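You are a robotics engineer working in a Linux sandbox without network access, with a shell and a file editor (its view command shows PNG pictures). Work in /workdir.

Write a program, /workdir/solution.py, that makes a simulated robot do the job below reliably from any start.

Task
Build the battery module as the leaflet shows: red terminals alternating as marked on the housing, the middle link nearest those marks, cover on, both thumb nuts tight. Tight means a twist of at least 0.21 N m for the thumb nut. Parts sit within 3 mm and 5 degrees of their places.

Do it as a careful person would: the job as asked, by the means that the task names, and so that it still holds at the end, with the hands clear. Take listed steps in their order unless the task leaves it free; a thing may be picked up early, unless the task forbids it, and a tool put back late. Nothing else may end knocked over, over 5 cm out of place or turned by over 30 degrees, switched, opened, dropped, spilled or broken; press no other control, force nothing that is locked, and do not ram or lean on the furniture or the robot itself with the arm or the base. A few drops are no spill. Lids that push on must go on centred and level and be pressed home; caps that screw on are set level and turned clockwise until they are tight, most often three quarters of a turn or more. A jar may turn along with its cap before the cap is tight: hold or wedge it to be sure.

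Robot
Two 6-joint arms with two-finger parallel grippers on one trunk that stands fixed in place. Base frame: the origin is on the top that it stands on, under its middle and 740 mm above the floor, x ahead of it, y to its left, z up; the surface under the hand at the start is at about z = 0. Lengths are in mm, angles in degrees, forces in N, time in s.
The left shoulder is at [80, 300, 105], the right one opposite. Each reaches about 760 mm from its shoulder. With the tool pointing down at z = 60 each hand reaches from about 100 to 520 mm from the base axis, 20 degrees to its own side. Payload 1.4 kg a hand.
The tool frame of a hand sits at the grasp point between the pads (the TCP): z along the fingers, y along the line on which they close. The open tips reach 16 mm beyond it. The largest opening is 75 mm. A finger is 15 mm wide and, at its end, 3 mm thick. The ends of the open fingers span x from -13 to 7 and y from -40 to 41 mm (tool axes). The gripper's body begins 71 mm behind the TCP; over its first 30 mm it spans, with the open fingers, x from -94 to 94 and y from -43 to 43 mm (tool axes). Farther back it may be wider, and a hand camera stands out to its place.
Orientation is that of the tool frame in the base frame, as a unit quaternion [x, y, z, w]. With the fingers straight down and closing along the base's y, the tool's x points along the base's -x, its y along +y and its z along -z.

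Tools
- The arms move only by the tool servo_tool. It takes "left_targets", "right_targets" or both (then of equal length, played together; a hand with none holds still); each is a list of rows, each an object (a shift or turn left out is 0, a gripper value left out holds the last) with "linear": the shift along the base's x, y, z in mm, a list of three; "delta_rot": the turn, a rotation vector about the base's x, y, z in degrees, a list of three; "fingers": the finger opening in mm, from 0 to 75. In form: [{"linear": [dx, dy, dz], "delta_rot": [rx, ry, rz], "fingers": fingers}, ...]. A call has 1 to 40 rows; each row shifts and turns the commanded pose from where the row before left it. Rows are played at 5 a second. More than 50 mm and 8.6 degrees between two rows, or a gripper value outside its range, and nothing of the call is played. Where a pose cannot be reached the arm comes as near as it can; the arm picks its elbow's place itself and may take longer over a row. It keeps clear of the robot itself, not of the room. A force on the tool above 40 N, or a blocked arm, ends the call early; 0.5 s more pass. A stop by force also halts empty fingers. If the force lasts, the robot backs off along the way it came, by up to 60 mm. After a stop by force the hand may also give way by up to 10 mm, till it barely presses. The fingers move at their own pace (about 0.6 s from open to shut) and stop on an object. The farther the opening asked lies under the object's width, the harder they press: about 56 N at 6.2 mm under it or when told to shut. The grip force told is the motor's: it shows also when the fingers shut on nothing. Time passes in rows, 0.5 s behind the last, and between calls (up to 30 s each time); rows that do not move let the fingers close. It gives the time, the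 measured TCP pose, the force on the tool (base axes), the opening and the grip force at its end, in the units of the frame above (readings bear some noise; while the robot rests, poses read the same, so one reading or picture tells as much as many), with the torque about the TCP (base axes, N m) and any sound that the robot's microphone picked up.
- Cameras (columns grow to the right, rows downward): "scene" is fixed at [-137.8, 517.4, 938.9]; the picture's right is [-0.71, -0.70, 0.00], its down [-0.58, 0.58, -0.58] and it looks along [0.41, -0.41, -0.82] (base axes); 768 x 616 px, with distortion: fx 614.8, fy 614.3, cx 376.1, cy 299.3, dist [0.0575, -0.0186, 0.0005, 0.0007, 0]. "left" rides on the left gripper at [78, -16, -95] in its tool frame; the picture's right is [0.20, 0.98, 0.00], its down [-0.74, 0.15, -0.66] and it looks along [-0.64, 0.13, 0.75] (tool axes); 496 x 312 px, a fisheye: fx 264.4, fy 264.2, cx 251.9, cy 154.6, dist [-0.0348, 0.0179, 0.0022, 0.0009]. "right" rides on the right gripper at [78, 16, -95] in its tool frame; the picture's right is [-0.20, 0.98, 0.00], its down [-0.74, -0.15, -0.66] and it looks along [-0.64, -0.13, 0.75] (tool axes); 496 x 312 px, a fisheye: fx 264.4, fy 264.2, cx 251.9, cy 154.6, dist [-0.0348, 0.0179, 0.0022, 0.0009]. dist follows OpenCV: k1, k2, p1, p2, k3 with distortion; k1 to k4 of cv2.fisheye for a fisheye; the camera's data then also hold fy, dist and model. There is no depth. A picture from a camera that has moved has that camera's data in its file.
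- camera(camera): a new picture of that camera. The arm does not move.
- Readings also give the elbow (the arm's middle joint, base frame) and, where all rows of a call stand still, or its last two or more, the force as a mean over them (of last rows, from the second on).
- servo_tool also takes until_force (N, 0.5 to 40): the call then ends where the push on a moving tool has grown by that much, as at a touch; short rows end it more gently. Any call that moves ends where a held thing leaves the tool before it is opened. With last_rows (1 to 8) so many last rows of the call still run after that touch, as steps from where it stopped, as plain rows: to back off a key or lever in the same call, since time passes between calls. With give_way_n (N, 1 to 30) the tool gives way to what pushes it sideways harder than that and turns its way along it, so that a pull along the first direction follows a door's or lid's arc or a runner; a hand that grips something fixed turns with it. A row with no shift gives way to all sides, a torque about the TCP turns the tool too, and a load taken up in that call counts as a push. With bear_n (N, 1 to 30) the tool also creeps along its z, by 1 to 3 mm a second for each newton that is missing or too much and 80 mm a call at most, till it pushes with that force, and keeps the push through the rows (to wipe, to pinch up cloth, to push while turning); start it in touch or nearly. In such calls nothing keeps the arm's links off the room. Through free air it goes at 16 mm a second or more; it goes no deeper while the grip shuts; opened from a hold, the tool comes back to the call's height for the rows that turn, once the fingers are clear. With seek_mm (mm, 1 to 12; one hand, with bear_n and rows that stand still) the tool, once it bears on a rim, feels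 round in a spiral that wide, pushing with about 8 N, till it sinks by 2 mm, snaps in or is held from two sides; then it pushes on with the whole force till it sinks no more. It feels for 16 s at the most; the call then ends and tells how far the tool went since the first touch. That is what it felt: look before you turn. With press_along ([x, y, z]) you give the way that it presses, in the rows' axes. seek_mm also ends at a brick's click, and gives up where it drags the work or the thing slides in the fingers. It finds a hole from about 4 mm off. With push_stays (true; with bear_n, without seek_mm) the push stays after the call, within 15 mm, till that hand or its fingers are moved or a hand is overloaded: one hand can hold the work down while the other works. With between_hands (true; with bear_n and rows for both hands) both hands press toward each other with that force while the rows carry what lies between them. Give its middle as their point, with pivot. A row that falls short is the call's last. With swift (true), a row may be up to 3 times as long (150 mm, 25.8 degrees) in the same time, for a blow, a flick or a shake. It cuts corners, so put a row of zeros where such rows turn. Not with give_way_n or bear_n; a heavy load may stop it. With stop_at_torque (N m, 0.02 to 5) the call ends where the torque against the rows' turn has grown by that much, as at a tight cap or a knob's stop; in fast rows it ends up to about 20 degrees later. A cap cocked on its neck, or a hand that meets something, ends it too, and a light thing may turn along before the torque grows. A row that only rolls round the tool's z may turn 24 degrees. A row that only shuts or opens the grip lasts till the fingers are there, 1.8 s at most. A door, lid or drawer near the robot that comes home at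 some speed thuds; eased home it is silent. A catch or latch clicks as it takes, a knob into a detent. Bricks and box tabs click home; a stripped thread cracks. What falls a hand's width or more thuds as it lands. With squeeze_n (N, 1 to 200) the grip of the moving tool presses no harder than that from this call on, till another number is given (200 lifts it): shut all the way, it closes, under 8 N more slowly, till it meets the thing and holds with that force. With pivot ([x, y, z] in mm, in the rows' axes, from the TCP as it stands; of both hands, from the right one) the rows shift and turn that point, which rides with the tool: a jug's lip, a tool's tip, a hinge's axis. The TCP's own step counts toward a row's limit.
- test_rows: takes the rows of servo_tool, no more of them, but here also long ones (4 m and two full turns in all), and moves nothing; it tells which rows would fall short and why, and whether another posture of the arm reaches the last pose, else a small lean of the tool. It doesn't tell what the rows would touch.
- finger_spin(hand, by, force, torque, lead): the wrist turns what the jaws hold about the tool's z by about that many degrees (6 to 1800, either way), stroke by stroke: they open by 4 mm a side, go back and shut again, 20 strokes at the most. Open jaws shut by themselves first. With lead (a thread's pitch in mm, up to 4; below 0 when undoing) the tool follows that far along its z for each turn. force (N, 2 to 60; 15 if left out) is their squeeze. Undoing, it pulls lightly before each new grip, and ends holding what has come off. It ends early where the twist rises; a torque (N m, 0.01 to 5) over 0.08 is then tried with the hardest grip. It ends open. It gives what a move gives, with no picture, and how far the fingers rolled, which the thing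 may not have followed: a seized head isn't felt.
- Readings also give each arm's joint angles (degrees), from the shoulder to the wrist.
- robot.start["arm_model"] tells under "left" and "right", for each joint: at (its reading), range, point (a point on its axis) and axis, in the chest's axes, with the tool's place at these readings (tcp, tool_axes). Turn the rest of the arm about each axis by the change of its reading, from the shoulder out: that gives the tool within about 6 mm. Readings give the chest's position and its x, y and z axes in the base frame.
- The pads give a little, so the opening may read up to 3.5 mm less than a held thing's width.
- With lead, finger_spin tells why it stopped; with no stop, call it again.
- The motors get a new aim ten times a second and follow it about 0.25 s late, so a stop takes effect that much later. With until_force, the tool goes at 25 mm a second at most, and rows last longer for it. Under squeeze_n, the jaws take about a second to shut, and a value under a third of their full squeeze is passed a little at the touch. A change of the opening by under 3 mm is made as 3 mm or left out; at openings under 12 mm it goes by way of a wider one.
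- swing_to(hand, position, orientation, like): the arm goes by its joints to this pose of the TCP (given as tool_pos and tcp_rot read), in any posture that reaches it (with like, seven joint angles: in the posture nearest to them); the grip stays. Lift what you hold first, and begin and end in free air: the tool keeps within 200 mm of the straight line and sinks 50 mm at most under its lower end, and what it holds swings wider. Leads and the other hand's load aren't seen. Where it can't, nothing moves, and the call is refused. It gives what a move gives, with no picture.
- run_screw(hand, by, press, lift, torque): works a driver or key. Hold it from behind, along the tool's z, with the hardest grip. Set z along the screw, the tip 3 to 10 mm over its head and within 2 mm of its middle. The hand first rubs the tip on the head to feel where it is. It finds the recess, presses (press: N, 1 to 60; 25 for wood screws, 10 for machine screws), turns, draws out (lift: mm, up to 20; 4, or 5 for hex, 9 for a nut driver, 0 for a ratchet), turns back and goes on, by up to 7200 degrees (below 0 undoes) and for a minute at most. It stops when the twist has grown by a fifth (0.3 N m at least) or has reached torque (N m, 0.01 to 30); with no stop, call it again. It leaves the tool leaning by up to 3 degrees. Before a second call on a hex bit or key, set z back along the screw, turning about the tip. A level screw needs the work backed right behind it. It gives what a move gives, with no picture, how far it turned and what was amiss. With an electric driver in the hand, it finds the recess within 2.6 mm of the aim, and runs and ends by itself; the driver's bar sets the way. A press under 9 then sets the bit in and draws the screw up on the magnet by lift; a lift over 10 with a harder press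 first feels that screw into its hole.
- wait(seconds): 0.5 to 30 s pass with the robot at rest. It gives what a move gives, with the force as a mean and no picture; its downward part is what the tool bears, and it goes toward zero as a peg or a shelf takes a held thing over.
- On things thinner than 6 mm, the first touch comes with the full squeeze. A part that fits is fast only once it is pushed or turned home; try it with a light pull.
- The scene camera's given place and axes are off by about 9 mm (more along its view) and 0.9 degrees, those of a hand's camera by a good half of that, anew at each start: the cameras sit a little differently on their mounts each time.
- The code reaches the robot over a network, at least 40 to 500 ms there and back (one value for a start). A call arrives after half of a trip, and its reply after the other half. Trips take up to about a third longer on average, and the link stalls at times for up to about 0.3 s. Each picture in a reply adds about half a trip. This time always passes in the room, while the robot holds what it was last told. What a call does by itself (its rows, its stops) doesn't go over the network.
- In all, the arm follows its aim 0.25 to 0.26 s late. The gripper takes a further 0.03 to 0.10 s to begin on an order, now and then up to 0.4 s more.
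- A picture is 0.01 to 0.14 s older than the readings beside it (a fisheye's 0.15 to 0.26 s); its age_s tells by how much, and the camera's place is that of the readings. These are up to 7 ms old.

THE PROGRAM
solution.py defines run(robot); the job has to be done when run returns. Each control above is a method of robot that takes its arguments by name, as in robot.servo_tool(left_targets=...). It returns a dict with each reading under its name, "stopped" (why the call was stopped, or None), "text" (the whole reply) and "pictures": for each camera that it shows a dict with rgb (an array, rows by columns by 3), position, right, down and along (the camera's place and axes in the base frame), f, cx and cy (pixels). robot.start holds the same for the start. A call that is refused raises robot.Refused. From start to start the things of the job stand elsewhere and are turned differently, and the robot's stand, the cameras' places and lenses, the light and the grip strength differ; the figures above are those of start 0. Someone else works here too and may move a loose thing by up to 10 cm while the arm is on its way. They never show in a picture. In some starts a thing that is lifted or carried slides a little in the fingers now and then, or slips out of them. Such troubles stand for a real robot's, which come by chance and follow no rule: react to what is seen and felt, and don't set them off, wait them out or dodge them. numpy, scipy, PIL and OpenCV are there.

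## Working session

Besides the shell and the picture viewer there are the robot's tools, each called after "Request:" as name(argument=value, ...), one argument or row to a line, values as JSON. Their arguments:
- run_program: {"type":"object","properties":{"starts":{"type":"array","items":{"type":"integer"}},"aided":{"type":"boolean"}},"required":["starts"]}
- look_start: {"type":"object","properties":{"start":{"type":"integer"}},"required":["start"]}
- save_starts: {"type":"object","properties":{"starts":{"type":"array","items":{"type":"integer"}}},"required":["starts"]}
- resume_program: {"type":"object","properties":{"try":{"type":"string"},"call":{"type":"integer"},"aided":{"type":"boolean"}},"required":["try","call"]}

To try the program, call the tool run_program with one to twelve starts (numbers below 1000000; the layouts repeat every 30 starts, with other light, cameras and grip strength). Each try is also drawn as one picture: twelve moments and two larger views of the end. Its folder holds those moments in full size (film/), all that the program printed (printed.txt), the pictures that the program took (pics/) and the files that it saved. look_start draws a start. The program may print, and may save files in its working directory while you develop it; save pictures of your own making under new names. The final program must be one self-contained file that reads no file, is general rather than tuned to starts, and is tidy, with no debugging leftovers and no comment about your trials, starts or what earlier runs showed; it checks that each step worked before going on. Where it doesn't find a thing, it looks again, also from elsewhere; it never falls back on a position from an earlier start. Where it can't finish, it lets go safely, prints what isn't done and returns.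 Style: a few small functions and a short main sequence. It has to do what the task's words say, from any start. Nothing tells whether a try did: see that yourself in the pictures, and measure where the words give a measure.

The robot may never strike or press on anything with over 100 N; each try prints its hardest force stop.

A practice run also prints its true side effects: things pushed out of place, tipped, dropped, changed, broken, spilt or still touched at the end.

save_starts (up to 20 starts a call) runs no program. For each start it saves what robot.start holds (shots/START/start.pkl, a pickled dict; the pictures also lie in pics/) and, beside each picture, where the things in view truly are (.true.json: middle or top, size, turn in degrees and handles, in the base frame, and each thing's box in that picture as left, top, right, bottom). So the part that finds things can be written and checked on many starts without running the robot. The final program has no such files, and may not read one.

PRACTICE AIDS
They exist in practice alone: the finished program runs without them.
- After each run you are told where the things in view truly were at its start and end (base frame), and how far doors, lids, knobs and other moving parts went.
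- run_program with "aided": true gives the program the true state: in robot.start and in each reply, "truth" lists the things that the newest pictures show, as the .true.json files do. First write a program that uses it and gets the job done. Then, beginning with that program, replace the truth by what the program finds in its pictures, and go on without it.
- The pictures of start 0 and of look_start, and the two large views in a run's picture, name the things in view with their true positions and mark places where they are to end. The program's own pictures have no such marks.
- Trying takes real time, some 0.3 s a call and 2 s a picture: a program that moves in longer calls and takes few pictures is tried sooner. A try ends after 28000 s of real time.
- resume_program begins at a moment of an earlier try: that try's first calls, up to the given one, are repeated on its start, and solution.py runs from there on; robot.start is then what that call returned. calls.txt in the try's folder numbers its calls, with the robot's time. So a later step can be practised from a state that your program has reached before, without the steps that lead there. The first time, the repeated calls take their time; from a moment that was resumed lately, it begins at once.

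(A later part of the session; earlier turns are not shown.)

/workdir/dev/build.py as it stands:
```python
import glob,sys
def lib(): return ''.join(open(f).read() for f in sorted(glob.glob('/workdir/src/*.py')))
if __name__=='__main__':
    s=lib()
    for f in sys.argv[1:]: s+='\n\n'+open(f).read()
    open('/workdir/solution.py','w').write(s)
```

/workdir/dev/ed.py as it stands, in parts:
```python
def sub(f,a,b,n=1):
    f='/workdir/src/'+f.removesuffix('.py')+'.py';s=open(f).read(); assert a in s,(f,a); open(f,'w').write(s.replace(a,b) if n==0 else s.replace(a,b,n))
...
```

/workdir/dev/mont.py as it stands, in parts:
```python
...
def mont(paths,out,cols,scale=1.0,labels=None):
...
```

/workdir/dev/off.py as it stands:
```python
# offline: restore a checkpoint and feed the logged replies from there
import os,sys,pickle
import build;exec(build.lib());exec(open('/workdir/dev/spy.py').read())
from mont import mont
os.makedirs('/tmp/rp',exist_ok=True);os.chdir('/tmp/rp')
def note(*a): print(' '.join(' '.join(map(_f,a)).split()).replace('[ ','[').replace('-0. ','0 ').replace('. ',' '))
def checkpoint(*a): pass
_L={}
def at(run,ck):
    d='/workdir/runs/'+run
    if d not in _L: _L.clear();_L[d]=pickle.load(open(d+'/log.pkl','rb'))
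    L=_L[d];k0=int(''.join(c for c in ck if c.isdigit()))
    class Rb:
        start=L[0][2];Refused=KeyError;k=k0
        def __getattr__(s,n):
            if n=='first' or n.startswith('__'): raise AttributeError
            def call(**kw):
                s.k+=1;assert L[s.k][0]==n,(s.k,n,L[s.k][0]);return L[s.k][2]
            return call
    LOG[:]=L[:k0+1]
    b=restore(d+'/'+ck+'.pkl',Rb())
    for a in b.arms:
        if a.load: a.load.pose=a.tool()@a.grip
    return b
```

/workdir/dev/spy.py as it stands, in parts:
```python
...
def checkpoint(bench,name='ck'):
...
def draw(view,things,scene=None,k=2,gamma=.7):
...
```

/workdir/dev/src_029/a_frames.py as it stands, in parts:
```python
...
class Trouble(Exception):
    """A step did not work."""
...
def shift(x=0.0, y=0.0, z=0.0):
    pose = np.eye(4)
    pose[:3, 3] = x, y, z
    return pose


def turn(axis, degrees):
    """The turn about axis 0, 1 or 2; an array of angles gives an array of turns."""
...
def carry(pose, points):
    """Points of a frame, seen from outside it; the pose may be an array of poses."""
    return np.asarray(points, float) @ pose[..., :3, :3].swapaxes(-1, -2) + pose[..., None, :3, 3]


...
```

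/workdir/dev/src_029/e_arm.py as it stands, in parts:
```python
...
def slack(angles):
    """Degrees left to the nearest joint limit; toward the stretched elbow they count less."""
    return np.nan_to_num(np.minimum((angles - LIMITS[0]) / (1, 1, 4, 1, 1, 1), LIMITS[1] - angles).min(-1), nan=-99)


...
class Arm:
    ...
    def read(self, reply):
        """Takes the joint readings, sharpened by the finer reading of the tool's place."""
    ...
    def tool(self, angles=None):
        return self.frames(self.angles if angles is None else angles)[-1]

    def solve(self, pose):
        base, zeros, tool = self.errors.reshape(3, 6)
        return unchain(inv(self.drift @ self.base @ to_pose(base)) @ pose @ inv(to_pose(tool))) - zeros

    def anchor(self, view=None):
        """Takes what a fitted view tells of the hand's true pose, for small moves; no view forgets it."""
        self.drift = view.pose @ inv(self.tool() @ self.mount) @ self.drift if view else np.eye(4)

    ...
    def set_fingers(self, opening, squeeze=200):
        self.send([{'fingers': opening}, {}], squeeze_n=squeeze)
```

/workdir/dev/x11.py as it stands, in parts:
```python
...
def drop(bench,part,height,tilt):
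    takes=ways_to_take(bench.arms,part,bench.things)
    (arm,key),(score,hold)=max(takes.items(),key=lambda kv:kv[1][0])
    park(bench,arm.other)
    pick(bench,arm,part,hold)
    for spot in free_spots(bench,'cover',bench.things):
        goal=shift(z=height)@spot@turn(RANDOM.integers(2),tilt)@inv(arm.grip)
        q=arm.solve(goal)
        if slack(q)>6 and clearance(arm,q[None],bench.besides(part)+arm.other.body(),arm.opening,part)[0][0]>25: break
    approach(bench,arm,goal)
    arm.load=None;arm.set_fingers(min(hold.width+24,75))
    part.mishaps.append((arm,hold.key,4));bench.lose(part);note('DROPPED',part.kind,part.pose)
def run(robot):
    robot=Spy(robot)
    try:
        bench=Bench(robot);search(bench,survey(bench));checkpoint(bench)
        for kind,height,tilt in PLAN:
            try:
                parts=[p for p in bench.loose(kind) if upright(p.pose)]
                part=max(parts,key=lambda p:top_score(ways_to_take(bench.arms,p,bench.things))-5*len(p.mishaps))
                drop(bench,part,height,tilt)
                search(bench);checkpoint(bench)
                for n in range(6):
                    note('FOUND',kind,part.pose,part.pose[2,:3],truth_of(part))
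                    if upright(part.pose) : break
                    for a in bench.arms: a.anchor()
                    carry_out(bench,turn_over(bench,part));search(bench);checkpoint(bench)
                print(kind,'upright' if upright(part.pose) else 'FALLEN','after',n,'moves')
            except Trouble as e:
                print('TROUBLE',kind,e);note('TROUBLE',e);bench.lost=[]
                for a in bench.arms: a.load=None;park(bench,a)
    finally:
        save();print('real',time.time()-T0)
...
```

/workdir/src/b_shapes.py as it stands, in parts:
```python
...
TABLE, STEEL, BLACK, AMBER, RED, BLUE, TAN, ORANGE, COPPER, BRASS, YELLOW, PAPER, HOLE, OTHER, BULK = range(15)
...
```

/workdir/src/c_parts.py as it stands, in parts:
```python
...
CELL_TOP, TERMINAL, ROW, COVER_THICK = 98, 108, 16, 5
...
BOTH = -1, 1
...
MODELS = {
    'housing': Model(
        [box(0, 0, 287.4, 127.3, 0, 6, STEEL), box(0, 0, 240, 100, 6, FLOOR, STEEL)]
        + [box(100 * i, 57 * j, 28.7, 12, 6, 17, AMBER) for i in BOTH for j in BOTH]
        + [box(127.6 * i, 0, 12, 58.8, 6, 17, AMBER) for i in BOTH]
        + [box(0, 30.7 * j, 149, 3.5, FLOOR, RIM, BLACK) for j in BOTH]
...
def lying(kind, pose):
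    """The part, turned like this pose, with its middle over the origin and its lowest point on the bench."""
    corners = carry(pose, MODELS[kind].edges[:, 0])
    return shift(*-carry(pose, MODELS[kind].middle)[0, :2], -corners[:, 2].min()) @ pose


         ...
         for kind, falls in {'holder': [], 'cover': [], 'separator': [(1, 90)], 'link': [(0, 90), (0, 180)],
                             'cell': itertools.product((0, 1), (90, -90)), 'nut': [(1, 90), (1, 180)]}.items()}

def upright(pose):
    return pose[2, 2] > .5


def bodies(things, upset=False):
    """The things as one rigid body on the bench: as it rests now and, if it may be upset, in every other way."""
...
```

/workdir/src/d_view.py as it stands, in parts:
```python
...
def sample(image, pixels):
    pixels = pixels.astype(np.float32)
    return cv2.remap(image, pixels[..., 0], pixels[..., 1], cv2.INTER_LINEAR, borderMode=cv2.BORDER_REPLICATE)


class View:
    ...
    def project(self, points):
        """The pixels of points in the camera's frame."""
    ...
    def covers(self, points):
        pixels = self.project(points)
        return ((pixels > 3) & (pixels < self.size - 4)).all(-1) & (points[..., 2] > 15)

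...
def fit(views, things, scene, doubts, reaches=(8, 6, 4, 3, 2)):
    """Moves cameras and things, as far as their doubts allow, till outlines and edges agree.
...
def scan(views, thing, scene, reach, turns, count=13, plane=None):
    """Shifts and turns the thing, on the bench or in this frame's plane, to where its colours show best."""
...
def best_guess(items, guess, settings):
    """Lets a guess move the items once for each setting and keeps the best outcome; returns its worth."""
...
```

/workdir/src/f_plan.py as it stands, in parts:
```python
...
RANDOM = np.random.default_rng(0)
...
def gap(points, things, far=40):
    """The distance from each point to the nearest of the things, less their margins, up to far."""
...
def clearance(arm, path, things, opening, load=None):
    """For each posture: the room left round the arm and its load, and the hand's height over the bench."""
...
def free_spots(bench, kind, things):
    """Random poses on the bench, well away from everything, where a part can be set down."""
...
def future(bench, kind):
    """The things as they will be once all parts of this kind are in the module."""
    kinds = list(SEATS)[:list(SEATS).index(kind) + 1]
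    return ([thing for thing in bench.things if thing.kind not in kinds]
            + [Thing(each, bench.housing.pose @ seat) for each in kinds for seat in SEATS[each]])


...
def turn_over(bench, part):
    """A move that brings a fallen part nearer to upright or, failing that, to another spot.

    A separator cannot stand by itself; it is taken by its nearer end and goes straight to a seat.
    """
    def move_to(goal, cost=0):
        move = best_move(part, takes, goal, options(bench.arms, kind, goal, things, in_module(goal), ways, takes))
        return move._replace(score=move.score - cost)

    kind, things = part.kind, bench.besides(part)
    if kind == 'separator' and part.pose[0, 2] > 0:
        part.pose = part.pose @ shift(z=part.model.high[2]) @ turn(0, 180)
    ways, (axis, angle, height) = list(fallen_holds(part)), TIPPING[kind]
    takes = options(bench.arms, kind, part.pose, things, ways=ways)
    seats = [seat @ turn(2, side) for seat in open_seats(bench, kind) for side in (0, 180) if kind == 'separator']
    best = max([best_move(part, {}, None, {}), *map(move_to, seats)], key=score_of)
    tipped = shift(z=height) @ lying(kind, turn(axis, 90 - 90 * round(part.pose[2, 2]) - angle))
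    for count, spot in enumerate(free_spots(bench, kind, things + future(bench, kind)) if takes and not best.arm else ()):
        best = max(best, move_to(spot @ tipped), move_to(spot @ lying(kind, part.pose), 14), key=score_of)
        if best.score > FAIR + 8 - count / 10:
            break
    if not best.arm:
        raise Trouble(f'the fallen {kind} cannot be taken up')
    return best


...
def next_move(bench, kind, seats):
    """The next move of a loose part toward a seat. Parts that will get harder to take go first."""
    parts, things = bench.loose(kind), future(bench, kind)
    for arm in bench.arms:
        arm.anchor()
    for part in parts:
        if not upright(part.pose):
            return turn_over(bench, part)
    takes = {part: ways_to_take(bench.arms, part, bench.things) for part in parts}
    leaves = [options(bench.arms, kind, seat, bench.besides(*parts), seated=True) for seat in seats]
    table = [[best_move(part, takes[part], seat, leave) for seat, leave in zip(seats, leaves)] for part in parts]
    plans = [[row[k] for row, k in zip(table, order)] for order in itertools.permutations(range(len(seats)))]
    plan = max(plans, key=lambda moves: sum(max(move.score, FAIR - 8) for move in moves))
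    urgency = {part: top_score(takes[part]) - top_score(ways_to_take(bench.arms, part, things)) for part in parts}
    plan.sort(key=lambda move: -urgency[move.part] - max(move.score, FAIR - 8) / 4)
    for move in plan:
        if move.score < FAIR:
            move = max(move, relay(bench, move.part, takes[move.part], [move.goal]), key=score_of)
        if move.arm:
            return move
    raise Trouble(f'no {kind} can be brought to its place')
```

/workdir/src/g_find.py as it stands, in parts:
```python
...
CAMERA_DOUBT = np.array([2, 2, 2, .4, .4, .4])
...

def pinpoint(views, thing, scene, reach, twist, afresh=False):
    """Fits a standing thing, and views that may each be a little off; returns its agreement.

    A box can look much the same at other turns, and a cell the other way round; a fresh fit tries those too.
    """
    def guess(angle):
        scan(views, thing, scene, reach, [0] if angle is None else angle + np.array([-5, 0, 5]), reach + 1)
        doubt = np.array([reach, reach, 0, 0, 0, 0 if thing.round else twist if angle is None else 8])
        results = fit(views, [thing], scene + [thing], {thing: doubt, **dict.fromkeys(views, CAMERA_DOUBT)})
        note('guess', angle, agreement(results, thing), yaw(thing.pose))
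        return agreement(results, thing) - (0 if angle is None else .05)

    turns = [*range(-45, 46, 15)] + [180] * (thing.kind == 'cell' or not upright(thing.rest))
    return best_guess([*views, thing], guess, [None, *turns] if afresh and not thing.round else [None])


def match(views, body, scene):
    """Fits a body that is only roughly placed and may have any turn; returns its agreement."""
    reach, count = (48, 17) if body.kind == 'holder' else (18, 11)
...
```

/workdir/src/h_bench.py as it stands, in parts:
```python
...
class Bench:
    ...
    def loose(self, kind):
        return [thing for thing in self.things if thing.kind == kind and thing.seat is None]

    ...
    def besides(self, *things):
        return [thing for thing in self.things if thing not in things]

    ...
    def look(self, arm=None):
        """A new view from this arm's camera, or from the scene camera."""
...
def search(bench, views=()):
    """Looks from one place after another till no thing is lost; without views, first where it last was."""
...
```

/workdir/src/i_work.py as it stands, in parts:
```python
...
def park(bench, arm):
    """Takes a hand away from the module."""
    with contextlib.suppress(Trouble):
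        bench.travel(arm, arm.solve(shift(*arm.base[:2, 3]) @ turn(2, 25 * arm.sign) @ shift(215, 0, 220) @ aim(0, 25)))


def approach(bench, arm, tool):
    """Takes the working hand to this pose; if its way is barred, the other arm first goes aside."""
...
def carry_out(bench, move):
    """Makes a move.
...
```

Request:
run_program(
  starts=[0,1],
  aided=true,
)

```text
start 0: the program ran to its end; ended at 245 s after 91 calls; force stops 0; side effects: none; picture: runs/030_start0/film.png
truly, at the start (base frame, mm): small cell middle [134.0, 155.0, 54.0], turned 142.0 degrees; small cell middle [282.0, 525.0, 54.0], turned 6.0 degrees; small cell middle [491.0, 20.0, 54.0], turned -24.0 degrees; small cell middle [347.0, 517.0, 54.0], turned 37.0 degrees; cell separator middle [473.0, -123.0, 55.0], turned -100.0 degrees; cell link middle [175.0, -104.0, 9.0], turned -78.0 degrees; cell separator middle [466.0, -165.0, 55.0], turned -100.0 degrees; cell link middle [218.0, -160.0, 9.0], turned 179.0 degrees; cell separator middle [458.0, -206.0, 55.0], turned -100.0 degrees; cell link middle [266.0, -312.0, 9.0], turned 105.0 degrees; module cover middle [237.0, 210.0, 13.0], turned -79.0 degrees; thumb nut middle [405.0, 307.0, 8.0], turned 102.0 degrees; thumb nut middle [109.0, -101.0, 8.0], turned 172.0 degrees; slotted holder middle [466.0, -165.0, 17.0], turned -100.0 degrees; module housing middle [373.0, 100.0, 77.0], turned -90.0 degrees; leaflet middle [640.0, 11.0, 133.0], turned -90.0 degrees
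truly, at the end (base frame, mm): small cell middle [134.0, 155.0, 54.0], turned 142.0 degrees; small cell middle [331.0, 468.0, 28.0], turned 46.0 degrees; small cell middle [491.0, 20.0, 54.0], turned -24.0 degrees; small cell middle [347.0, 517.0, 54.0], turned 37.0 degrees; cell separator middle [473.0, -123.0, 55.0], turned -100.0 degrees; cell link middle [175.0, -104.0, 9.0], turned -78.0 degrees; cell separator middle [466.0, -165.0, 55.0], turned -100.0 degrees; cell link middle [458.0, -495.0, 9.0], turned 54.0 degrees; cell separator middle [460.0, -207.0, 55.0], turned -100.0 degrees; cell link middle [266.0, -312.0, 9.0], turned 105.0 degrees; module cover middle [237.0, 210.0, 13.0], turned -79.0 degrees; thumb nut middle [405.0, 307.0, 8.0], turned 102.0 degrees; thumb nut middle [586.0, -238.0, 8.0], turned -158.0 degrees; slotted holder middle [466.0, -165.0, 17.0], turned -100.0 degrees; module housing middle [373.0, 100.0, 77.0], turned -90.0 degrees
TROUBLE link a place is out of reach
TROUBLE nut a place is out of reach
TROUBLE cell the fallen cell cannot be taken up
TROUBLE separator stopped in row 9 (right hand): the held thing left the tool; the commanded pose is now the measured one
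TROUBLE link the link is no longer where it was
TROUBLE nut the nut is no longer where it was
real 218.32548236846924

start 1: the program crashed; ended at 378 s after 123 calls; force stops 0; side effects: mod sep2 is still touched; picture: runs/030_start1/film.png
truly, at the start (base frame, mm): small cell middle [471.0, 233.0, 54.0], turned 34.0 degrees; small cell middle [281.0, 514.0, 54.0], turned -113.0 degrees; small cell middle [579.0, 472.0, 54.0], turned -169.0 degrees; small cell middle [299.0, 435.0, 54.0], turned -15.0 degrees; cell separator middle [396.0, 10.0, 55.0], turned -79.0 degrees; cell link middle [147.0, 96.0, 9.0], turned -6.0 degrees; cell separator middle [403.0, -31.0, 55.0], turned -79.0 degrees; cell link middle [321.0, -80.0, 9.0], turned -100.0 degrees; cell separator middle [411.0, -73.0, 55.0], turned -79.0 degrees; cell link middle [168.0, -188.0, 9.0], turned -6.0 degrees; module cover middle [222.0, 310.0, 13.0], turned -84.0 degrees; thumb nut middle [482.0, 332.0, 8.0], turned -31.0 degrees; thumb nut middle [243.0, 102.0, 8.0], turned 27.0 degrees; module housing middle [373.0, 200.0, 77.0], turned -90.0 degrees; leaflet middle [632.0, 209.0, 133.0], turned -91.0 degrees; slotted holder middle [403.0, -31.0, 17.0], turned -79.0 degrees
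truly, at the end (base frame, mm): small cell middle [471.0, 233.0, 54.0], turned 34.0 degrees; small cell middle [323.0, -324.0, 13.0], turned 3.0 degrees; small cell middle [579.0, 472.0, 54.0], turned -169.0 degrees; small cell middle [299.0, 436.0, 54.0], turned -15.0 degrees; cell separator middle [396.0, 10.0, 55.0], turned -79.0 degrees; cell link middle [304.0, 271.0, 13.0], turned -142.0 degrees; cell separator middle [403.0, -31.0, 55.0], turned -79.0 degrees; cell link middle [321.0, -80.0, 9.0], turned -100.0 degrees; cell separator middle [413.0, -73.0, 96.0], turned -79.0 degrees; cell link middle [168.0, -188.0, 9.0], turned -6.0 degrees; module cover middle [222.0, 310.0, 13.0], turned -84.0 degrees; thumb nut middle [482.0, 332.0, 8.0], turned -31.0 degrees; thumb nut middle [151.0, 136.0, 8.0], turned 30.0 degrees; slotted holder middle [403.0, -31.0, 17.0], turned -79.0 degrees; module housing middle [373.0, 200.0, 77.0], turned -90.0 degrees; leaflet middle [632.0, 209.0, 133.0], turned -91.0 degrees
TROUBLE link a place is out of reach
TROUBLE nut the nut is no longer where it was
Mishap: the cell stands otherwise than it seemed
Mishap: the cell stands otherwise than it seemed
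Mishap: the cell stands otherwise than it seemed
Mishap: the cell stands otherwise than it seemed
Mishap: the cell stands otherwise than it seemed
Mishap: the cell stands otherwise than it seemed
cell FALLEN after 5 moves
real 282.91629791259766
Traceback (most recent call last):
  File "solution.py", line 1891, in run
    drop(bench,part,height,tilt)
    ~~~~^^^^^^^^^^^^^^^^^^^^^^^^
  File "solution.py", line 1880, in drop
    approach(bench,arm,goal)
                       ^^^^
UnboundLocalError: cannot access local variable 'goal' where it is not associated with a value
```

```bash
cd /workdir/runs; grep -v -E "register|guess|housing|leaflet" 030_start1/notes.txt | cut -c1-230 | sed -n 15,120p
```

```text
[26 c60 r54] spot cover [522.7 289.7 0 0 0 -65 ] 0.14 3 [0 0 1.]
[26 c60 r55] spot link [331.3 -70 0 0 0 82.4] 0.67 3 [0 0 1.]
[26 c60 r55] spot link [149.4 102.3 0 0 0 176 ] 0.71 3 [0 0 1.]
[26 c60 r55] spot link [183.9 -183.5 0 0 0 176.4] 0.70 3 [0 0 1.]
[26 c60 r56] spot nut [476.4 350.6 0 0 0 0 ] 0.76 3 [0 0 1.]
[26 c60 r56] spot nut [247.4 111.5 0 0 0 0 ] 0.68 3 [0 0 1.]
[26 c60 r56] spot nut [170.7 -179.5 0 0 0 0 ] 0.22 2 [0 0 1.]
[26 c60 r56] spot nut [195.8 -184.4 0 0 0 0 ] 0.12 3 [0 0 1.]
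[26 c60 r56] checkpoint
[30 c82 r68] locate link 0.67 [-4.7 2 0 0 0 0.4] [0 -0.1 0.1 0.1 0 0.1] 0.67
[32 c87 r71] locate link 0.74 [-0.6 -0.5 0 0 0 0 ] [0 0.1 0 0.1 0.1 0.1] 0.74
[35 c96 r75] gripped 16.90 51.10 [0.8 -1.2 0.3 0.2 0.1 -0.1]
[36 c97 r77] TROUBLE a place is out of reach
[42 c121 r99] locate nut 0.71 [1.3 -0.8 0 0 0 0 ] [0 -0.4 0.3 0.1 0 0 ] 0.71
[44 c125 r102] locate nut 0.01 [-10.4 -8.9 0 0 0 0 ] [0.1 0.1 0 0 0 0 ] 0.01
[44 c125 r102] TROUBLE the nut is no longer where it was
[50 c139 r111] locate cell 0.83 [1.2 1.3 0 0 0 0.3] [0 -0.7 0.5 0.3 0 0.1] 0.83
[52 c144 r114] locate cell 0.80 [0.2 1.4 0 0 0 -0.3] [0 -0.2 0.2 0.2 0.1 0 ] 0.80
[55 c152 r118] gripped 55.70 51.40 [-0.5 -0.3 -0.3 0 -0.1 0.1]
[59 c169 r133] DROPPED cell [371.5 -208.9 55.2 12.3 -32.5 -138.3]
[63 c178 r138] spot cell [329 -289.1 0 0 0 -179.5] 0.16 2 [0 0 1.]
[63 c178 r139] spot cell [329.7 -315.2 0 0 0 0.6] 0.27 2 [0 1 0.]
[63 c178 r140] spot cell [329.7 -315.3 0 0 0 0.6] 0.29 2 [0 1 0.]
[63 c178 r140] spot cell [329.7 -315.3 0 0 0 0.6] 0.29 2 [0 1 0.]
[63 c178 r141] spot cell [329.7 -314.9 0 0 0 0.7] 0.29 2 [0 1 0.]
[63 c178 r141] spot cell [345.3 -315.5 0 0 0 -89.4] 0.75 2 [-1 0 0.]
[63 c178 r141] spot cell [345.3 -315.5 0 0 0 90.6] 0.75 2 [1 0 0.]
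[63 c178 r141] spot cell [329.7 -315.2 0 0 0 -179.4] 0.27 2 [0 -1 0.]
[63 c178 r142] spot cell [329.7 -315.3 0 0 0 -179.4] 0.29 2 [0 -1 0.]
[63 c178 r143] spot cell [329.7 -315.3 0 0 0 -179.4] 0.29 2 [0 -1 0.]
[63 c178 r143] spot cell [329.7 -314.9 0 0 0 -179.3] 0.27 2 [0 -1 0.]
[63 c178 r143] checkpoint
[63 c178 r143] FOUND cell [344.7 -261.5 12.8 68.8 69.6 -68.8] [-1 0 -0.] [(array([471., 233., 54.]), 34.0, 0), (array([323., -324., 13.]), 3.0, 90), (array([579., 472., 54.]), -169.0, 0), (array([299., 436., 54.]), -15.0, 0)]
[63 c178 r144] MOVE cell right (80,0,60) 60 0 0 0 -2.46 [344.7 -261.5 12.8 68.8 69.6 -68.8] [446.3 -195.3 0 0 0 27 ]
[67 c196 r156] locate cell 0.60 [0 -3.3 96.3 -179.2 0 0 ] [0.1 -0.2 0.9 0 0 0 ] 0.60 0.11 0.11 -0.00 0.55
[67 c196 r156] MISHAP the cell stands otherwise than it seemed
[71 c209 r162] checkpoint
[71 c209 r162] FOUND cell [342.4 -357.8 12.8 -69.2 69.3 69.2] [-1 0 -0.] [(array([471., 233., 54.]), 34.0, 0), (array([323., -324., 13.]), 3.0, 90), (array([579., 472., 54.]), -169.0, 0), (array([299., 436., 54.]), -15.0, 0)]
[71 c209 r162] MOVE cell right (80,180,-69) 60 0 0 0 -3.31 [342.4 -357.8 12.8 -69.2 69.3 69.2] [297.3 -181.9 0 0 0 73.3]
[75 c223 r173] locate cell 0.85 [0 -1.5 98.2 0 180 -0.4] [-0.2 -2.5 1.5 0.2 0 0.1] 0.85 0.11 0.12 0.11 0.85
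[75 c223 r173] MISHAP the cell stands otherwise than it seemed
[79 c236 r180] checkpoint
[79 c236 r180] FOUND cell [344.2 -259.7 12.8 69.3 -69.2 69.3] [1 0 0.] [(array([471., 233., 54.]), 34.0, 0), (array([323., -324., 13.]), 3.0, 90), (array([579., 472., 54.]), -169.0, 0), (array([299., 436., 54.]), -15.0, 0)]
[79 c236 r181] MOVE cell right (80,180,54) 60 0 0 0 -3.39 [344.2 -259.7 12.8 69.3 -69.2 69.3] [311.7 -173.9 0 0 0 145.7]
[83 c252 r191] locate cell 0.57 [0 1 94.7 -179.7 0 0 ] [0 0 0.2 0 0 0 ] 0.57 0.30 0.05 0.30 0.56
[83 c252 r191] MISHAP the cell stands otherwise than it seemed
[87 c265 r197] checkpoint
[87 c265 r197] FOUND cell [343.3 -354.3 12.8 -69 -69.5 -69 ] [1 0 0.] [(array([471., 233., 54.]), 34.0, 0), (array([323., -324., 13.]), 3.0, 90), (array([579., 472., 54.]), -169.0, 0), (array([299., 436., 54.]), -15.0, 0)]
[87 c265 r198] MOVE cell right (80,180,66) 60 0 0 0 -2.75 [343.3 -354.3 12.8 -69 -69.5 -69 ] [249.8 -2.7 0 0 0 -158.2]
[91 c282 r210] locate cell 0.86 [0 0.2 95.5 -179.9 0 0 ] [0.3 -1.1 3.6 0 0.1 0 ] 0.86 0.42 0.04 0.42 0.86
[91 c282 r210] MISHAP the cell stands otherwise than it seemed
[95 c294 r214] checkpoint
[95 c294 r214] FOUND cell [342.9 -258.8 12.8 69.6 -69 69.6] [1 0 -0.] [(array([471., 233., 54.]), 34.0, 0), (array([323., -324., 13.]), 3.0, 90), (array([579., 472., 54.]), -169.0, 0), (array([299., 436., 54.]), -15.0, 0)]
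[95 c294 r215] MOVE cell right (80,180,54) 60 0 0 0 -4.06 [342.9 -258.8 12.8 69.6 -69 69.6] [134.8 22.8 0 0 0 -107.8]
[100 c312 r229] locate cell 0.61 [0 0.7 98.1 0 180 -0.9] [0.1 -0.1 0.5 0 0 0 ] 0.61 0.38 0.38 0.04 0.61
[100 c312 r229] MISHAP the cell stands otherwise than it seemed
[104 c323 r236] checkpoint
[104 c323 r236] FOUND cell [343 -356.9 12.8 -69.2 69.3 69.2] [-1 0 0.] [(array([471., 233., 54.]), 34.0, 0), (array([323., -324., 13.]), 3.0, 90), (array([579., 472., 54.]), -169.0, 0), (array([299., 436., 54.]), -15.0, 0)]
[104 c323 r237] MOVE cell right (80,0,63) 60 0 0 0 -3.77 [343 -356.9 12.8 -69.2 69.3 69.2] [284.7 -172.4 0 0 0 2.6]
[109 c341 r253] locate cell 0.85 [0 -0.2 98.1 179.4 0 0 ] [0.4 -1 3.9 0 0.1 0 ] 0.85 -0.01 0.48 0.43 0.56
[109 c341 r253] MISHAP the cell stands otherwise than it seemed
[113 c351 r260] checkpoint
[117 c362 r269] locate separator 0.89 [2.8 -2.5 0 0 0 -0.2] [-0.1 -2 1.2 0.2 0.1 0.1] 0.89
[119 c367 r273] locate separator 0.83 [-0.7 0.1 0 0 0 0.1] [0 0 0 0.1 0.1 0.2] 0.83
[122 c376 r279] gripped 3.10 50.90 [0.6 -1.1 1.3 0.1 0 0.2]
```

```bash
cd /workdir/runs; grep -v -E "register|guess|housing|leaflet" 030_start0/notes.txt | cut -c1-230 | sed -n 15,120p
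```

```text
[25 c46 r47] spot cover [470.6 261.3 0 0 0 -39 ] 0.08 3 [0 0 1.]
[25 c46 r48] spot cover [337.8 357.9 0 0 0 -31.4] 0.07 3 [0 0 1.]
[25 c46 r49] spot cover [473.4 261.6 0 0 0 144.4] 0.08 3 [0 0 1.]
[25 c46 r49] spot link [212 -162.1 0 0 0 -1.6] 0.72 3 [0 0 1.]
[25 c46 r50] spot link [258.4 -315.9 0 0 0 104.4] 0.69 3 [0 0 1.]
[25 c46 r50] spot link [168.8 -104.6 0 0 0 -79.1] 0.75 3 [0 0 1.]
[25 c46 r50] spot nut [403.9 304.8 0 0 0 0 ] 0.79 3 [0 0 1.]
[25 c46 r50] spot nut [103.4 -101.1 0 0 0 0 ] 0.88 3 [0 0 1.]
[25 c46 r50] spot nut [247.7 -298 0 0 0 0 ] 0.18 3 [0 0 1.]
[25 c46 r51] spot nut [191.7 -163.1 0 0 0 0 ] 0.15 3 [0 0 1.]
[25 c46 r51] checkpoint
[29 c70 r60] locate link 0.70 [-0.3 2 0 0 0 -0.4] [0 -0.8 0.6 0.1 0 -0.1] 0.70
[31 c75 r63] locate link 0.76 [0.4 0.6 0 0 0 0.1] [0 -0.1 0.1 0.1 0 0 ] 0.76
[34 c84 r68] gripped 17.00 55.70 [-0.1 0.3 -0.4 0.1 0 0.1]
[35 c86 r69] TROUBLE a place is out of reach
[41 c107 r91] locate nut 0.71 [0.3 0.5 0 0 0 0 ] [-0.1 -1.5 1.1 0.2 0 0 ] 0.71
[43 c112 r93] locate nut 0.71 [-0.7 0.3 0 0 0 0 ] [-0.1 -0.3 0.2 0 0 0 ] 0.71
[46 c121 r98] gripped 26.60 56.10 [-0.1 0.9 -0.1 -0.1 -0.1 -0.1]
[47 c123 r100] TROUBLE a place is out of reach
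[53 c138 r115] locate cell 0.79 [-0.4 -3.2 0 0 0 0.3] [0 0.3 -0.2 0.4 0.3 0.5] 0.79
[55 c142 r120] locate cell 0.78 [-0.5 0.1 0 0 0 -0.1] [0 -0.1 0.1 0.2 0.1 0.1] 0.78
[59 c155 r132] gripped 55.70 55.50 [-0.8 0.6 0.5 0 -0.1 0.1]
[62 c165 r145] DROPPED cell [403.4 391 63.2 28.6 3.6 12 ]
[64 c169 r149] spot cell [349.2 449.5 0 0 0 45.8] 0.23 1 [0 0 1.]
[64 c169 r149] spot cell [349.1 449.6 0 0 0 45.7] 0.23 1 [0 0 1.]
[64 c169 r150] spot cell [349.1 449.5 0 0 0 45.7] 0.23 1 [0 0 1.]
[64 c169 r150] spot cell [321.8 476.2 0 0 0 45.6] 0.21 1 [0 0 1.]
[64 c169 r150] spot cell [349 449.2 0 0 0 45.7] 0.23 1 [0 0 1.]
[64 c169 r150] spot cell [349.2 449.7 0 0 0 45.7] 0.23 1 [0 0 1.]
[64 c169 r150] spot cell [332.5 470.8 0 0 0 -134.2] 0.80 1 [0 1 0.]
[64 c169 r150] spot cell [344.1 487.2 0 0 0 142.8] 0.41 1 [-1 0 0.]
[64 c169 r151] spot cell [344.1 487.2 0 0 0 -37.2] 0.41 1 [1 0 0.]
[64 c169 r151] spot cell [332.5 470.8 0 0 0 45.8] 0.80 1 [0 -1 0.]
[64 c169 r151] checkpoint
[64 c169 r151] FOUND cell [371.2 433.2 27.7 42.4 -100.3 -100.3] [0 1 0.] [(array([134., 155., 54.]), 142.0, 0), (array([331., 468., 28.]), 46.0, 90), (array([491., 20., 54.]), -24.0, 0), (array([347., 517., 54.]), 37.0, 0)]
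[64 c169 r151] TROUBLE the fallen cell cannot be taken up
[71 c183 r164] locate separator 0.83 [2.8 4.8 0 0 0 0.5] [-0.1 -1.3 0.8 0.5 0 0.2] 0.83
[76 c200 r183] locate separator 0.64 [-1.8 -0.9 0 0 0 -0.1] [0.1 0.7 -0.4 0 0 0 ] 0.64
[77 c203 r186] TROUBLE stopped in row 9 (right hand): the held thing left the tool; the commanded pose is now the measured one
[83 c218 r200] locate link 0.03 [-13 -20.1 0.2 0 0 0 ] [0 0 0 0 0 0.] 0.03
[83 c218 r200] TROUBLE the link is no longer where it was
[89 c238 r214] locate nut 0.16 [14 -3.3 0 0 0 0 ] [0 -0.1 0.1 0 0 0 ] 0.16
[89 c238 r214] TROUBLE the nut is no longer where it was
```

```bash
cd /workdir/runs/030_start1; ls *.jpg; grep guess notes.txt | grep -E "^\[(67|75) " | cut -c1-60 | head -40; cat ../../dev/mont.py
```

```text
v030_loc.jpg
v032_loc.jpg
v042_loc.jpg
v044_loc.jpg
v050_loc.jpg
v052_loc.jpg
v067_loc.jpg
v075_loc.jpg
v083_loc.jpg
v091_loc.jpg
v100_loc.jpg
v109_loc.jpg
v117_loc.jpg
v119_loc.jpg
[67 c196 r155] guess None 0.39 -89.91
[67 c196 r155] guess -45 0.07 -140.38
[67 c196 r155] guess -30 0.10 -108.94
[67 c196 r155] guess -15 0.36 -90.09
[67 c196 r155] guess 0 0.37 -90.01
[67 c196 r155] guess 15 0.38 -89.96
[67 c196 r155] guess 30 0.08 -75.17
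[67 c196 r155] guess 45 0.05 -38.42
[67 c196 r155] guess 180 0.65 89.86
[67 c196 r155] guess None 0.16 5.02
[67 c196 r156] guess None 0.16 -174.62
[67 c196 r156] guess None 0.05 164.32
[67 c196 r156] guess None 0.49 89.81
[67 c196 r156] guess None 0.50 89.66
[67 c196 r156] guess -45 0.06 43.55
[67 c196 r156] guess -30 0.06 69.64
[67 c196 r156] guess -15 0.50 89.54
[67 c196 r156] guess 0 0.49 89.61
[67 c196 r156] guess 15 0.49 89.69
[67 c196 r156] guess 30 0.07 111.41
[67 c196 r156] guess 45 0.05 134.56
[67 c196 r156] guess 180 0.65 -90.19
[75 c223 r172] guess None 0.32 89.97
[75 c223 r172] guess -45 0.09 48.04
[75 c223 r173] guess -30 0.04 60.79
[75 c223 r173] guess -15 0.32 89.80
[75 c223 r173] guess 0 0.32 89.98
[75 c223 r173] guess 15 0.24 91.34
[75 c223 r173] guess 30 0.06 113.60
[75 c223 r173] guess 45 0.05 125.52
[75 c223 r173] guess 180 0.90 -89.93
[75 c223 r173] guess None 0.16 89.85
[75 c223 r173] guess None 0.17 170.63
[75 c223 r173] guess None 0.16 165.82
[75 c223 r173] guess None 0.90 90.08
import cv2,sys,numpy as np
def mont(paths,out,cols,scale=1.0,labels=None):
    ims=[]
    for i,p in enumerate(paths):
        im=cv2.imread(p) if isinstance(p,str) else p
        im=cv2.resize(im,None,fx=scale,fy=scale,interpolation=cv2.INTER_AREA if scale<1 else cv2.INTER_CUBIC)
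        if labels: cv2.putText(im,str(labels[i]),(5,18),0,0.6,(0,255,255),2)
        ims.append(im)
    h=max(i.shape[0] for i in ims);w=max(i.shape[1] for i in ims)
    rows=(len(ims)+cols-1)//cols
    M=np.zeros((rows*h,cols*w,3),np.uint8)
    for k,im in enumerate(ims):
        r,c=divmod(k,cols);M[r*h:r*h+im.shape[0],c*w:c*w+im.shape[1]]=im
    cv2.imwrite(out,M)
```

```bash
cd /workdir/dev; python3 -c "
from mont import mont
d='/workdir/runs/030_start1/'
mont([d+'v067_loc.jpg',d+'v075_loc.jpg',d+'v083_loc.jpg',d+'v091_loc.jpg'],'a.png',2,.75)"
```

```text
(no output)
```

View /workdir/dev/a.png

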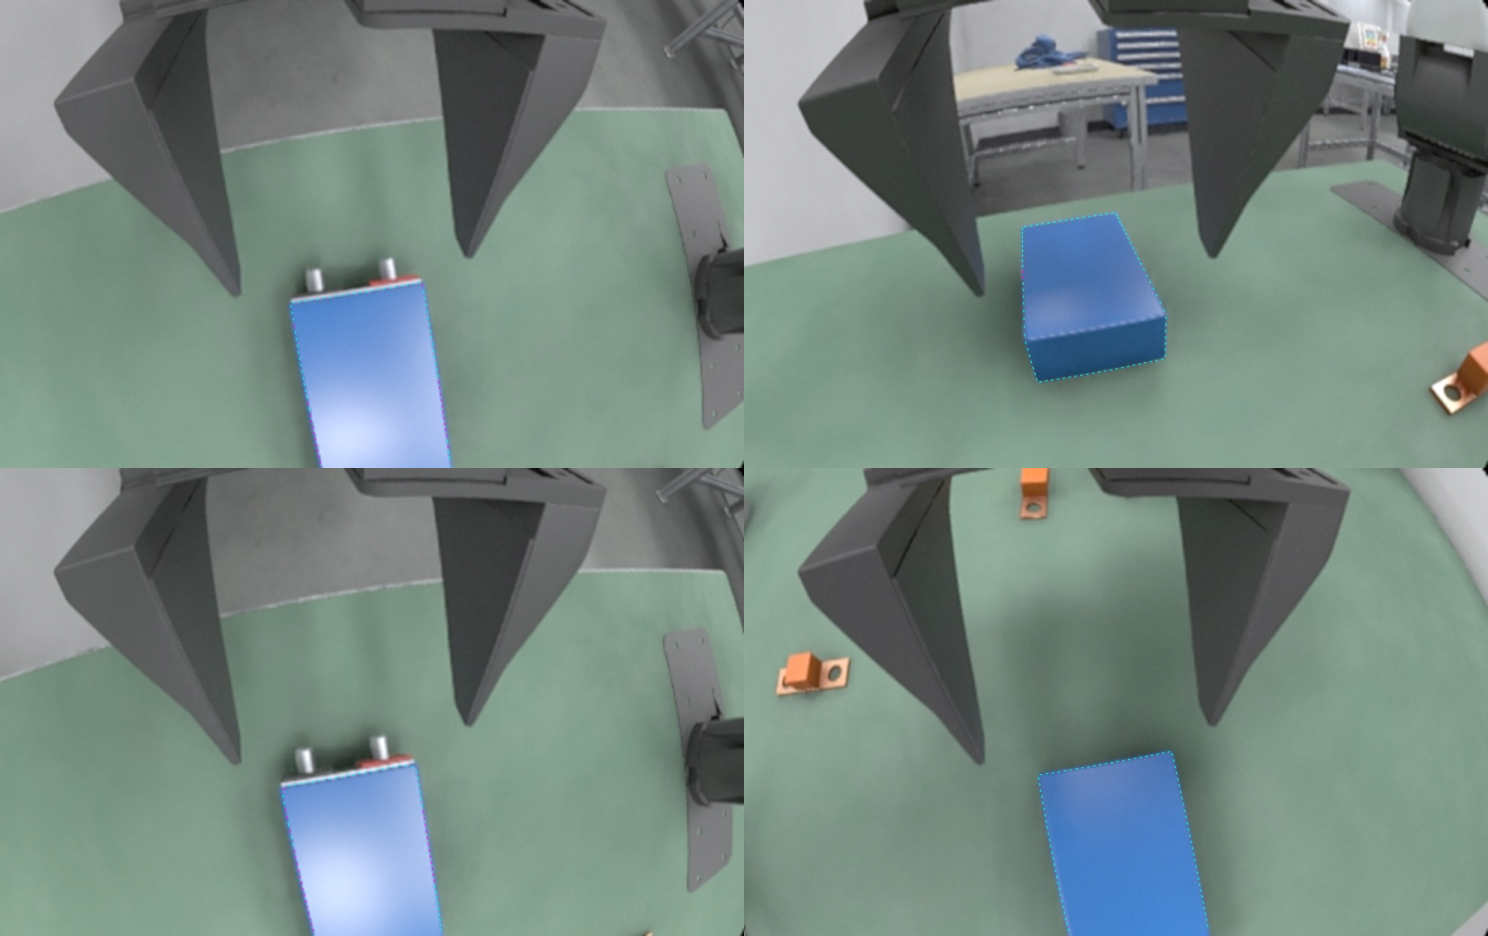

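```bash
cd /workdir/dev; export OMP_NUM_THREADS=1 OPENBLAS_NUM_THREADS=1; cat > t59.py <<'EOF'
import off,sys
from off import *
off.note=off.show=lambda *a:None
ims=[]
for k in (66,82,99):
    b=at('030_start1','loc%d'%k);arm=b.arms[1];v=b.look(arm)
    p=[c for c in b.loose('cell') if not upright(c.pose)][0];others=b.besides(p)
    for j,body in enumerate(bodies([p],True)):
        if abs(body.rest[2,0])<.5: continue
        s=body.pose
        for ang in 0,180:
            body.pose=s@turn(2,ang);w=copy.copy(v)
            scan([w],body,others,16,[0],17)
            r=fit([w],[body],others+[body],{body:np.array([16,16,0,0,0,8]),w:CAMERA_DOUBT})
            print(k,j,ang,np.round(r[w,body]))
            if ang==0 and k==66: ims.append(draw(w,[body],others+[body],4)[560:1000,600:1300])
mont(ims,'/workdir/dev/a.png',2)
EOF
python3 t59.py
```

```text
66 0 0 [ 48. 121.]
66 0 180 [55. 77.]
66 4 0 [55. 77.]
66 4 180 [ 65. 121.]
82 0 0 [ 44. 105.]
82 0 180 [49. 72.]
82 4 0 [49. 72.]
82 4 180 [ 49. 106.]
99 0 0 [ 56. 115.]
99 0 180 [56. 78.]
99 4 0 [56. 78.]
99 4 180 [ 62. 115.]
```

View /workdir/dev/a.png

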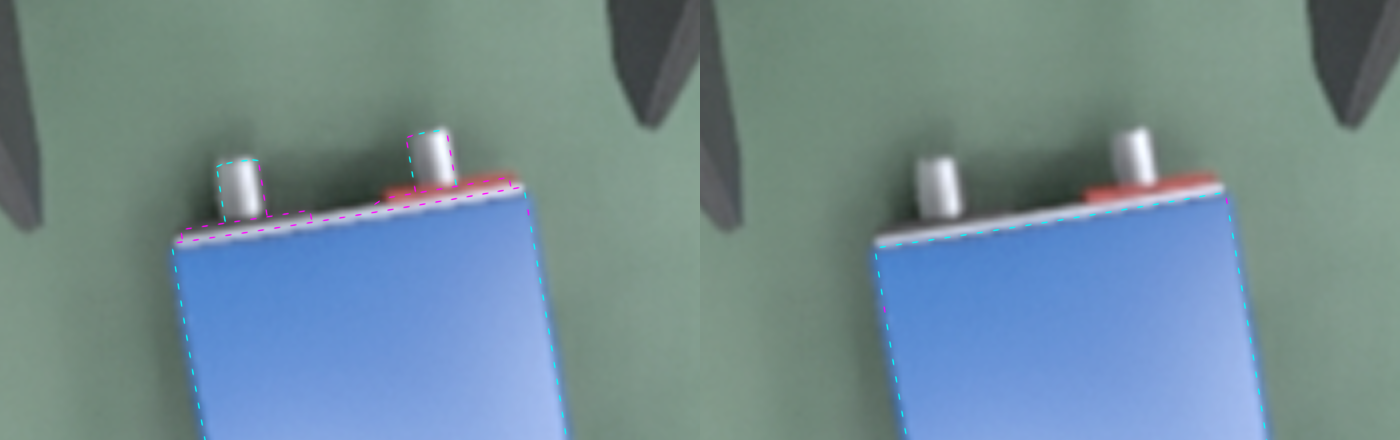

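```bash
cd /workdir/dev; cat ed.py; cat > e34.py <<'EOF'
from ed import *
sub('c_parts','''    """The part, turned like this pose, with its middle over the origin and its lowest point on the bench."""
    corners = carry(pose, MODELS[kind].edges[:, 0])
    return shift(*-carry(pose, MODELS[kind].middle)[0, :2], -corners[:, 2].min()) @ pose
''','''    """The part, turned like this pose, with its first solid over the origin and its lowest point on the bench."""
    corners, middle = carry(pose, MODELS[kind].edges[:, 0]), np.mean(MODELS[kind].solids[0][:2], axis=(0, 1))
    return shift(*-carry(pose, middle)[0, :2], -corners[:, 2].min()) @ pose
''')
sub('c_parts',"'cell': itertools.product((0, 1), (90, -90))","'cell': [(0, 90), (1, 90)]")
sub('g_find','''    turns = [*range(-45, 46, 15)] + [180] * (thing.kind == 'cell' or not upright(thing.rest))
    return best_guess([*views, thing], guess, [None, *turns] if afresh and not thing.round else [None])
''','''    turns = [*range(-45, 46, 15)] + [180] * (thing.kind == 'cell' or not upright(thing.rest))
    worth = best_guess([*views, thing], guess, [None, *turns] if afresh and not thing.round else [None])
    if thing.kind == 'cell' and not upright(thing.rest):
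        thing.pose = max(thing.pose @ turn(2, (0, 180)), key=lambda pose: terminals_show(views, pose @ thing.rest))
    return worth
''')
sub('g_find','''def pinpoint(''','''def terminals_show(views, pose):
    """How clearly the views show steel rather than bench where a cell at this pose has its terminals."""
    total = 0
    for view in views:
        points = carry(inv(view.pose) @ pose, [[(0, ROW * j, TERMINAL - 4) for j in BOTH]])
        total += (view.covers(points) * sample(view.maps[STEEL] - view.maps[TABLE], view.project(points))).sum()
    return total


def pinpoint(''')
sub('f_plan','''    """The next move of a loose part toward a seat. Parts that will get harder to take go first."""
    parts, things = bench.loose(kind), future(bench, kind)
    for arm in bench.arms:
        arm.anchor()
    for part in parts:
        if not upright(part.pose):
            return turn_over(bench, part)
''','''    """The next move of a loose part toward a seat. Parts that will get harder to take go first, fallen ones last."""
    parts, things = [part for part in bench.loose(kind) if upright(part.pose)], future(bench, kind)
    for arm in bench.arms:
        arm.anchor()
''')
sub('f_plan','''    plans = [[row[k] for row, k in zip(table, order)] for order in itertools.permutations(range(len(seats)))]
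''','''    plans = [[row[k] for row, k in zip(table, order)] for order in itertools.permutations(range(len(seats)))]
''')
sub('f_plan','''        if move.arm:
            return move
    raise Trouble(f'no {kind} can be brought to its place')
''','''        if move.arm:
            return move
    for part in bench.loose(kind):
        if part not in parts and (move := turn_over(bench, part)).arm:
            return move
    raise Trouble(f'no {kind} can be brought to its place')
''')
sub('f_plan','''    if not best.arm:
        raise Trouble(f'the fallen {kind} cannot be taken up')
    return best
''','''    return best
''')
EOF
python3 e34.py; python3 - <<'EOF'
s=open('/workdir/dev/x11.py').read()
a=s.index("    for spot in free_spots(bench,'cover'");b=s.index("    approach(bench,arm,goal)")
s=s[:a]+'''    goal=shift(z=height)@arm.tool()
    for n,spot in enumerate(free_spots(bench,'cell',bench.besides(part))):
        if gap(spot[None,:3,3]+(0,0,10),bench.besides(part),120)[0]<110-n/3: continue
        goals=np.array([shift(z=height)@spot@turn(2,a)@turn(k,t)@inv(arm.grip) for a in range(0,360,30) for k in(0,1) for t in(tilt,-tilt)])
        Q=arm.solve(goals);ok=[g for g,q in zip(goals,Q) if slack(q)>6 and clearance(arm,q[None],bench.besides(part)+arm.other.body(),arm.opening,part)[0][0]>25]
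        if ok: goal=ok[RANDOM.integers(len(ok))];break
'''+s[b:]
s=s.replace("carry_out(bench,turn_over(bench,part));search(bench);checkpoint(bench)","""m=turn_over(bench,part)
                    if not m.arm: raise Trouble('no move')
                    carry_out(bench,m);search(bench);checkpoint(bench)""")
s=s.replace("for a in bench.arms: a.load=None;park(bench,a)","for a in bench.arms: a.load=None;park(bench,a);a.set_fingers(70)")
open('/workdir/dev/x11.py','w').write(s)
EOF
cat t57.py; python3 build.py spy.py x11.py
```

```text
def sub(f,a,b,n=1):
    f='/workdir/src/'+f.removesuffix('.py')+'.py';s=open(f).read(); assert a in s,(f,a); open(f,'w').write(s.replace(a,b) if n==0 else s.replace(a,b,n))
def between(f,a,b,new):
    f='/workdir/src/'+f.removesuffix('.py')+'.py';s=open(f).read();i=s.index(a);j=s.index(b,i+1) if b else len(s);open(f,'w').write(s[:i]+new+s[j:])
# planning for fallen parts at random places
import dv
from t16 import *
G=dv.__dict__
def nop(*a,**k): pass
for n in('note','show','checkpoint'): G[n]=nop
kinds=sys.argv[1].split(',')
for kind in kinds:
  for r,rest in enumerate(RESTS[kind][1:]):
    out=[];t0=time.time()
    for i in range(int(sys.argv[2])):
        t=mk(i*7%30);G['RANDOM']=R=np.random.default_rng(i)
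        class Rb: start=pickle.load(open(f'../shots/{i*7%30}/start.pkl','rb'))
        b=Bench(Rb);b.things=t.things;b.housing=t.housing;b.lost=[]
        for a in b.arms: a.angles=a.solve(shift(*a.base[:2,3])@shift(195,0,200)@aim(0,15))
        ks=list(SEATS)
        for k in ks[:ks.index(kind)]:
            b.things=b.besides(*b.loose(k))
            for s in SEATS[k]:
                th=Thing(k,b.housing.pose@s);th.seat=th.pose;b.things.append(th)
        p=b.loose(kind)[0];p.pose=next(free_spots(b,kind,b.besides(p)))@rest
        try:
            m=turn_over(b,p)
            w=lambda T:np.degrees(np.arcsin(-T[2,0]))
            out.append('%.0f(%.0f>%.0f)%s'%(m.score,w(p.pose@m.take.pose),w(m.goal@m.take.pose),'S%.0f'%carry(inv(b.housing.pose),m.goal[:3,3])[0,0] if in_module(m.goal) else '=' if abs(m.goal[2,2]-p.pose[2,2])<.05 else ''))
        except Trouble as e: out.append('X%s'%p.pose[:2,3].round())
    print(kind,rest[2,:3].round(),' '.join(out),'%.0fs'%(time.time()-t0),flush=True)
```

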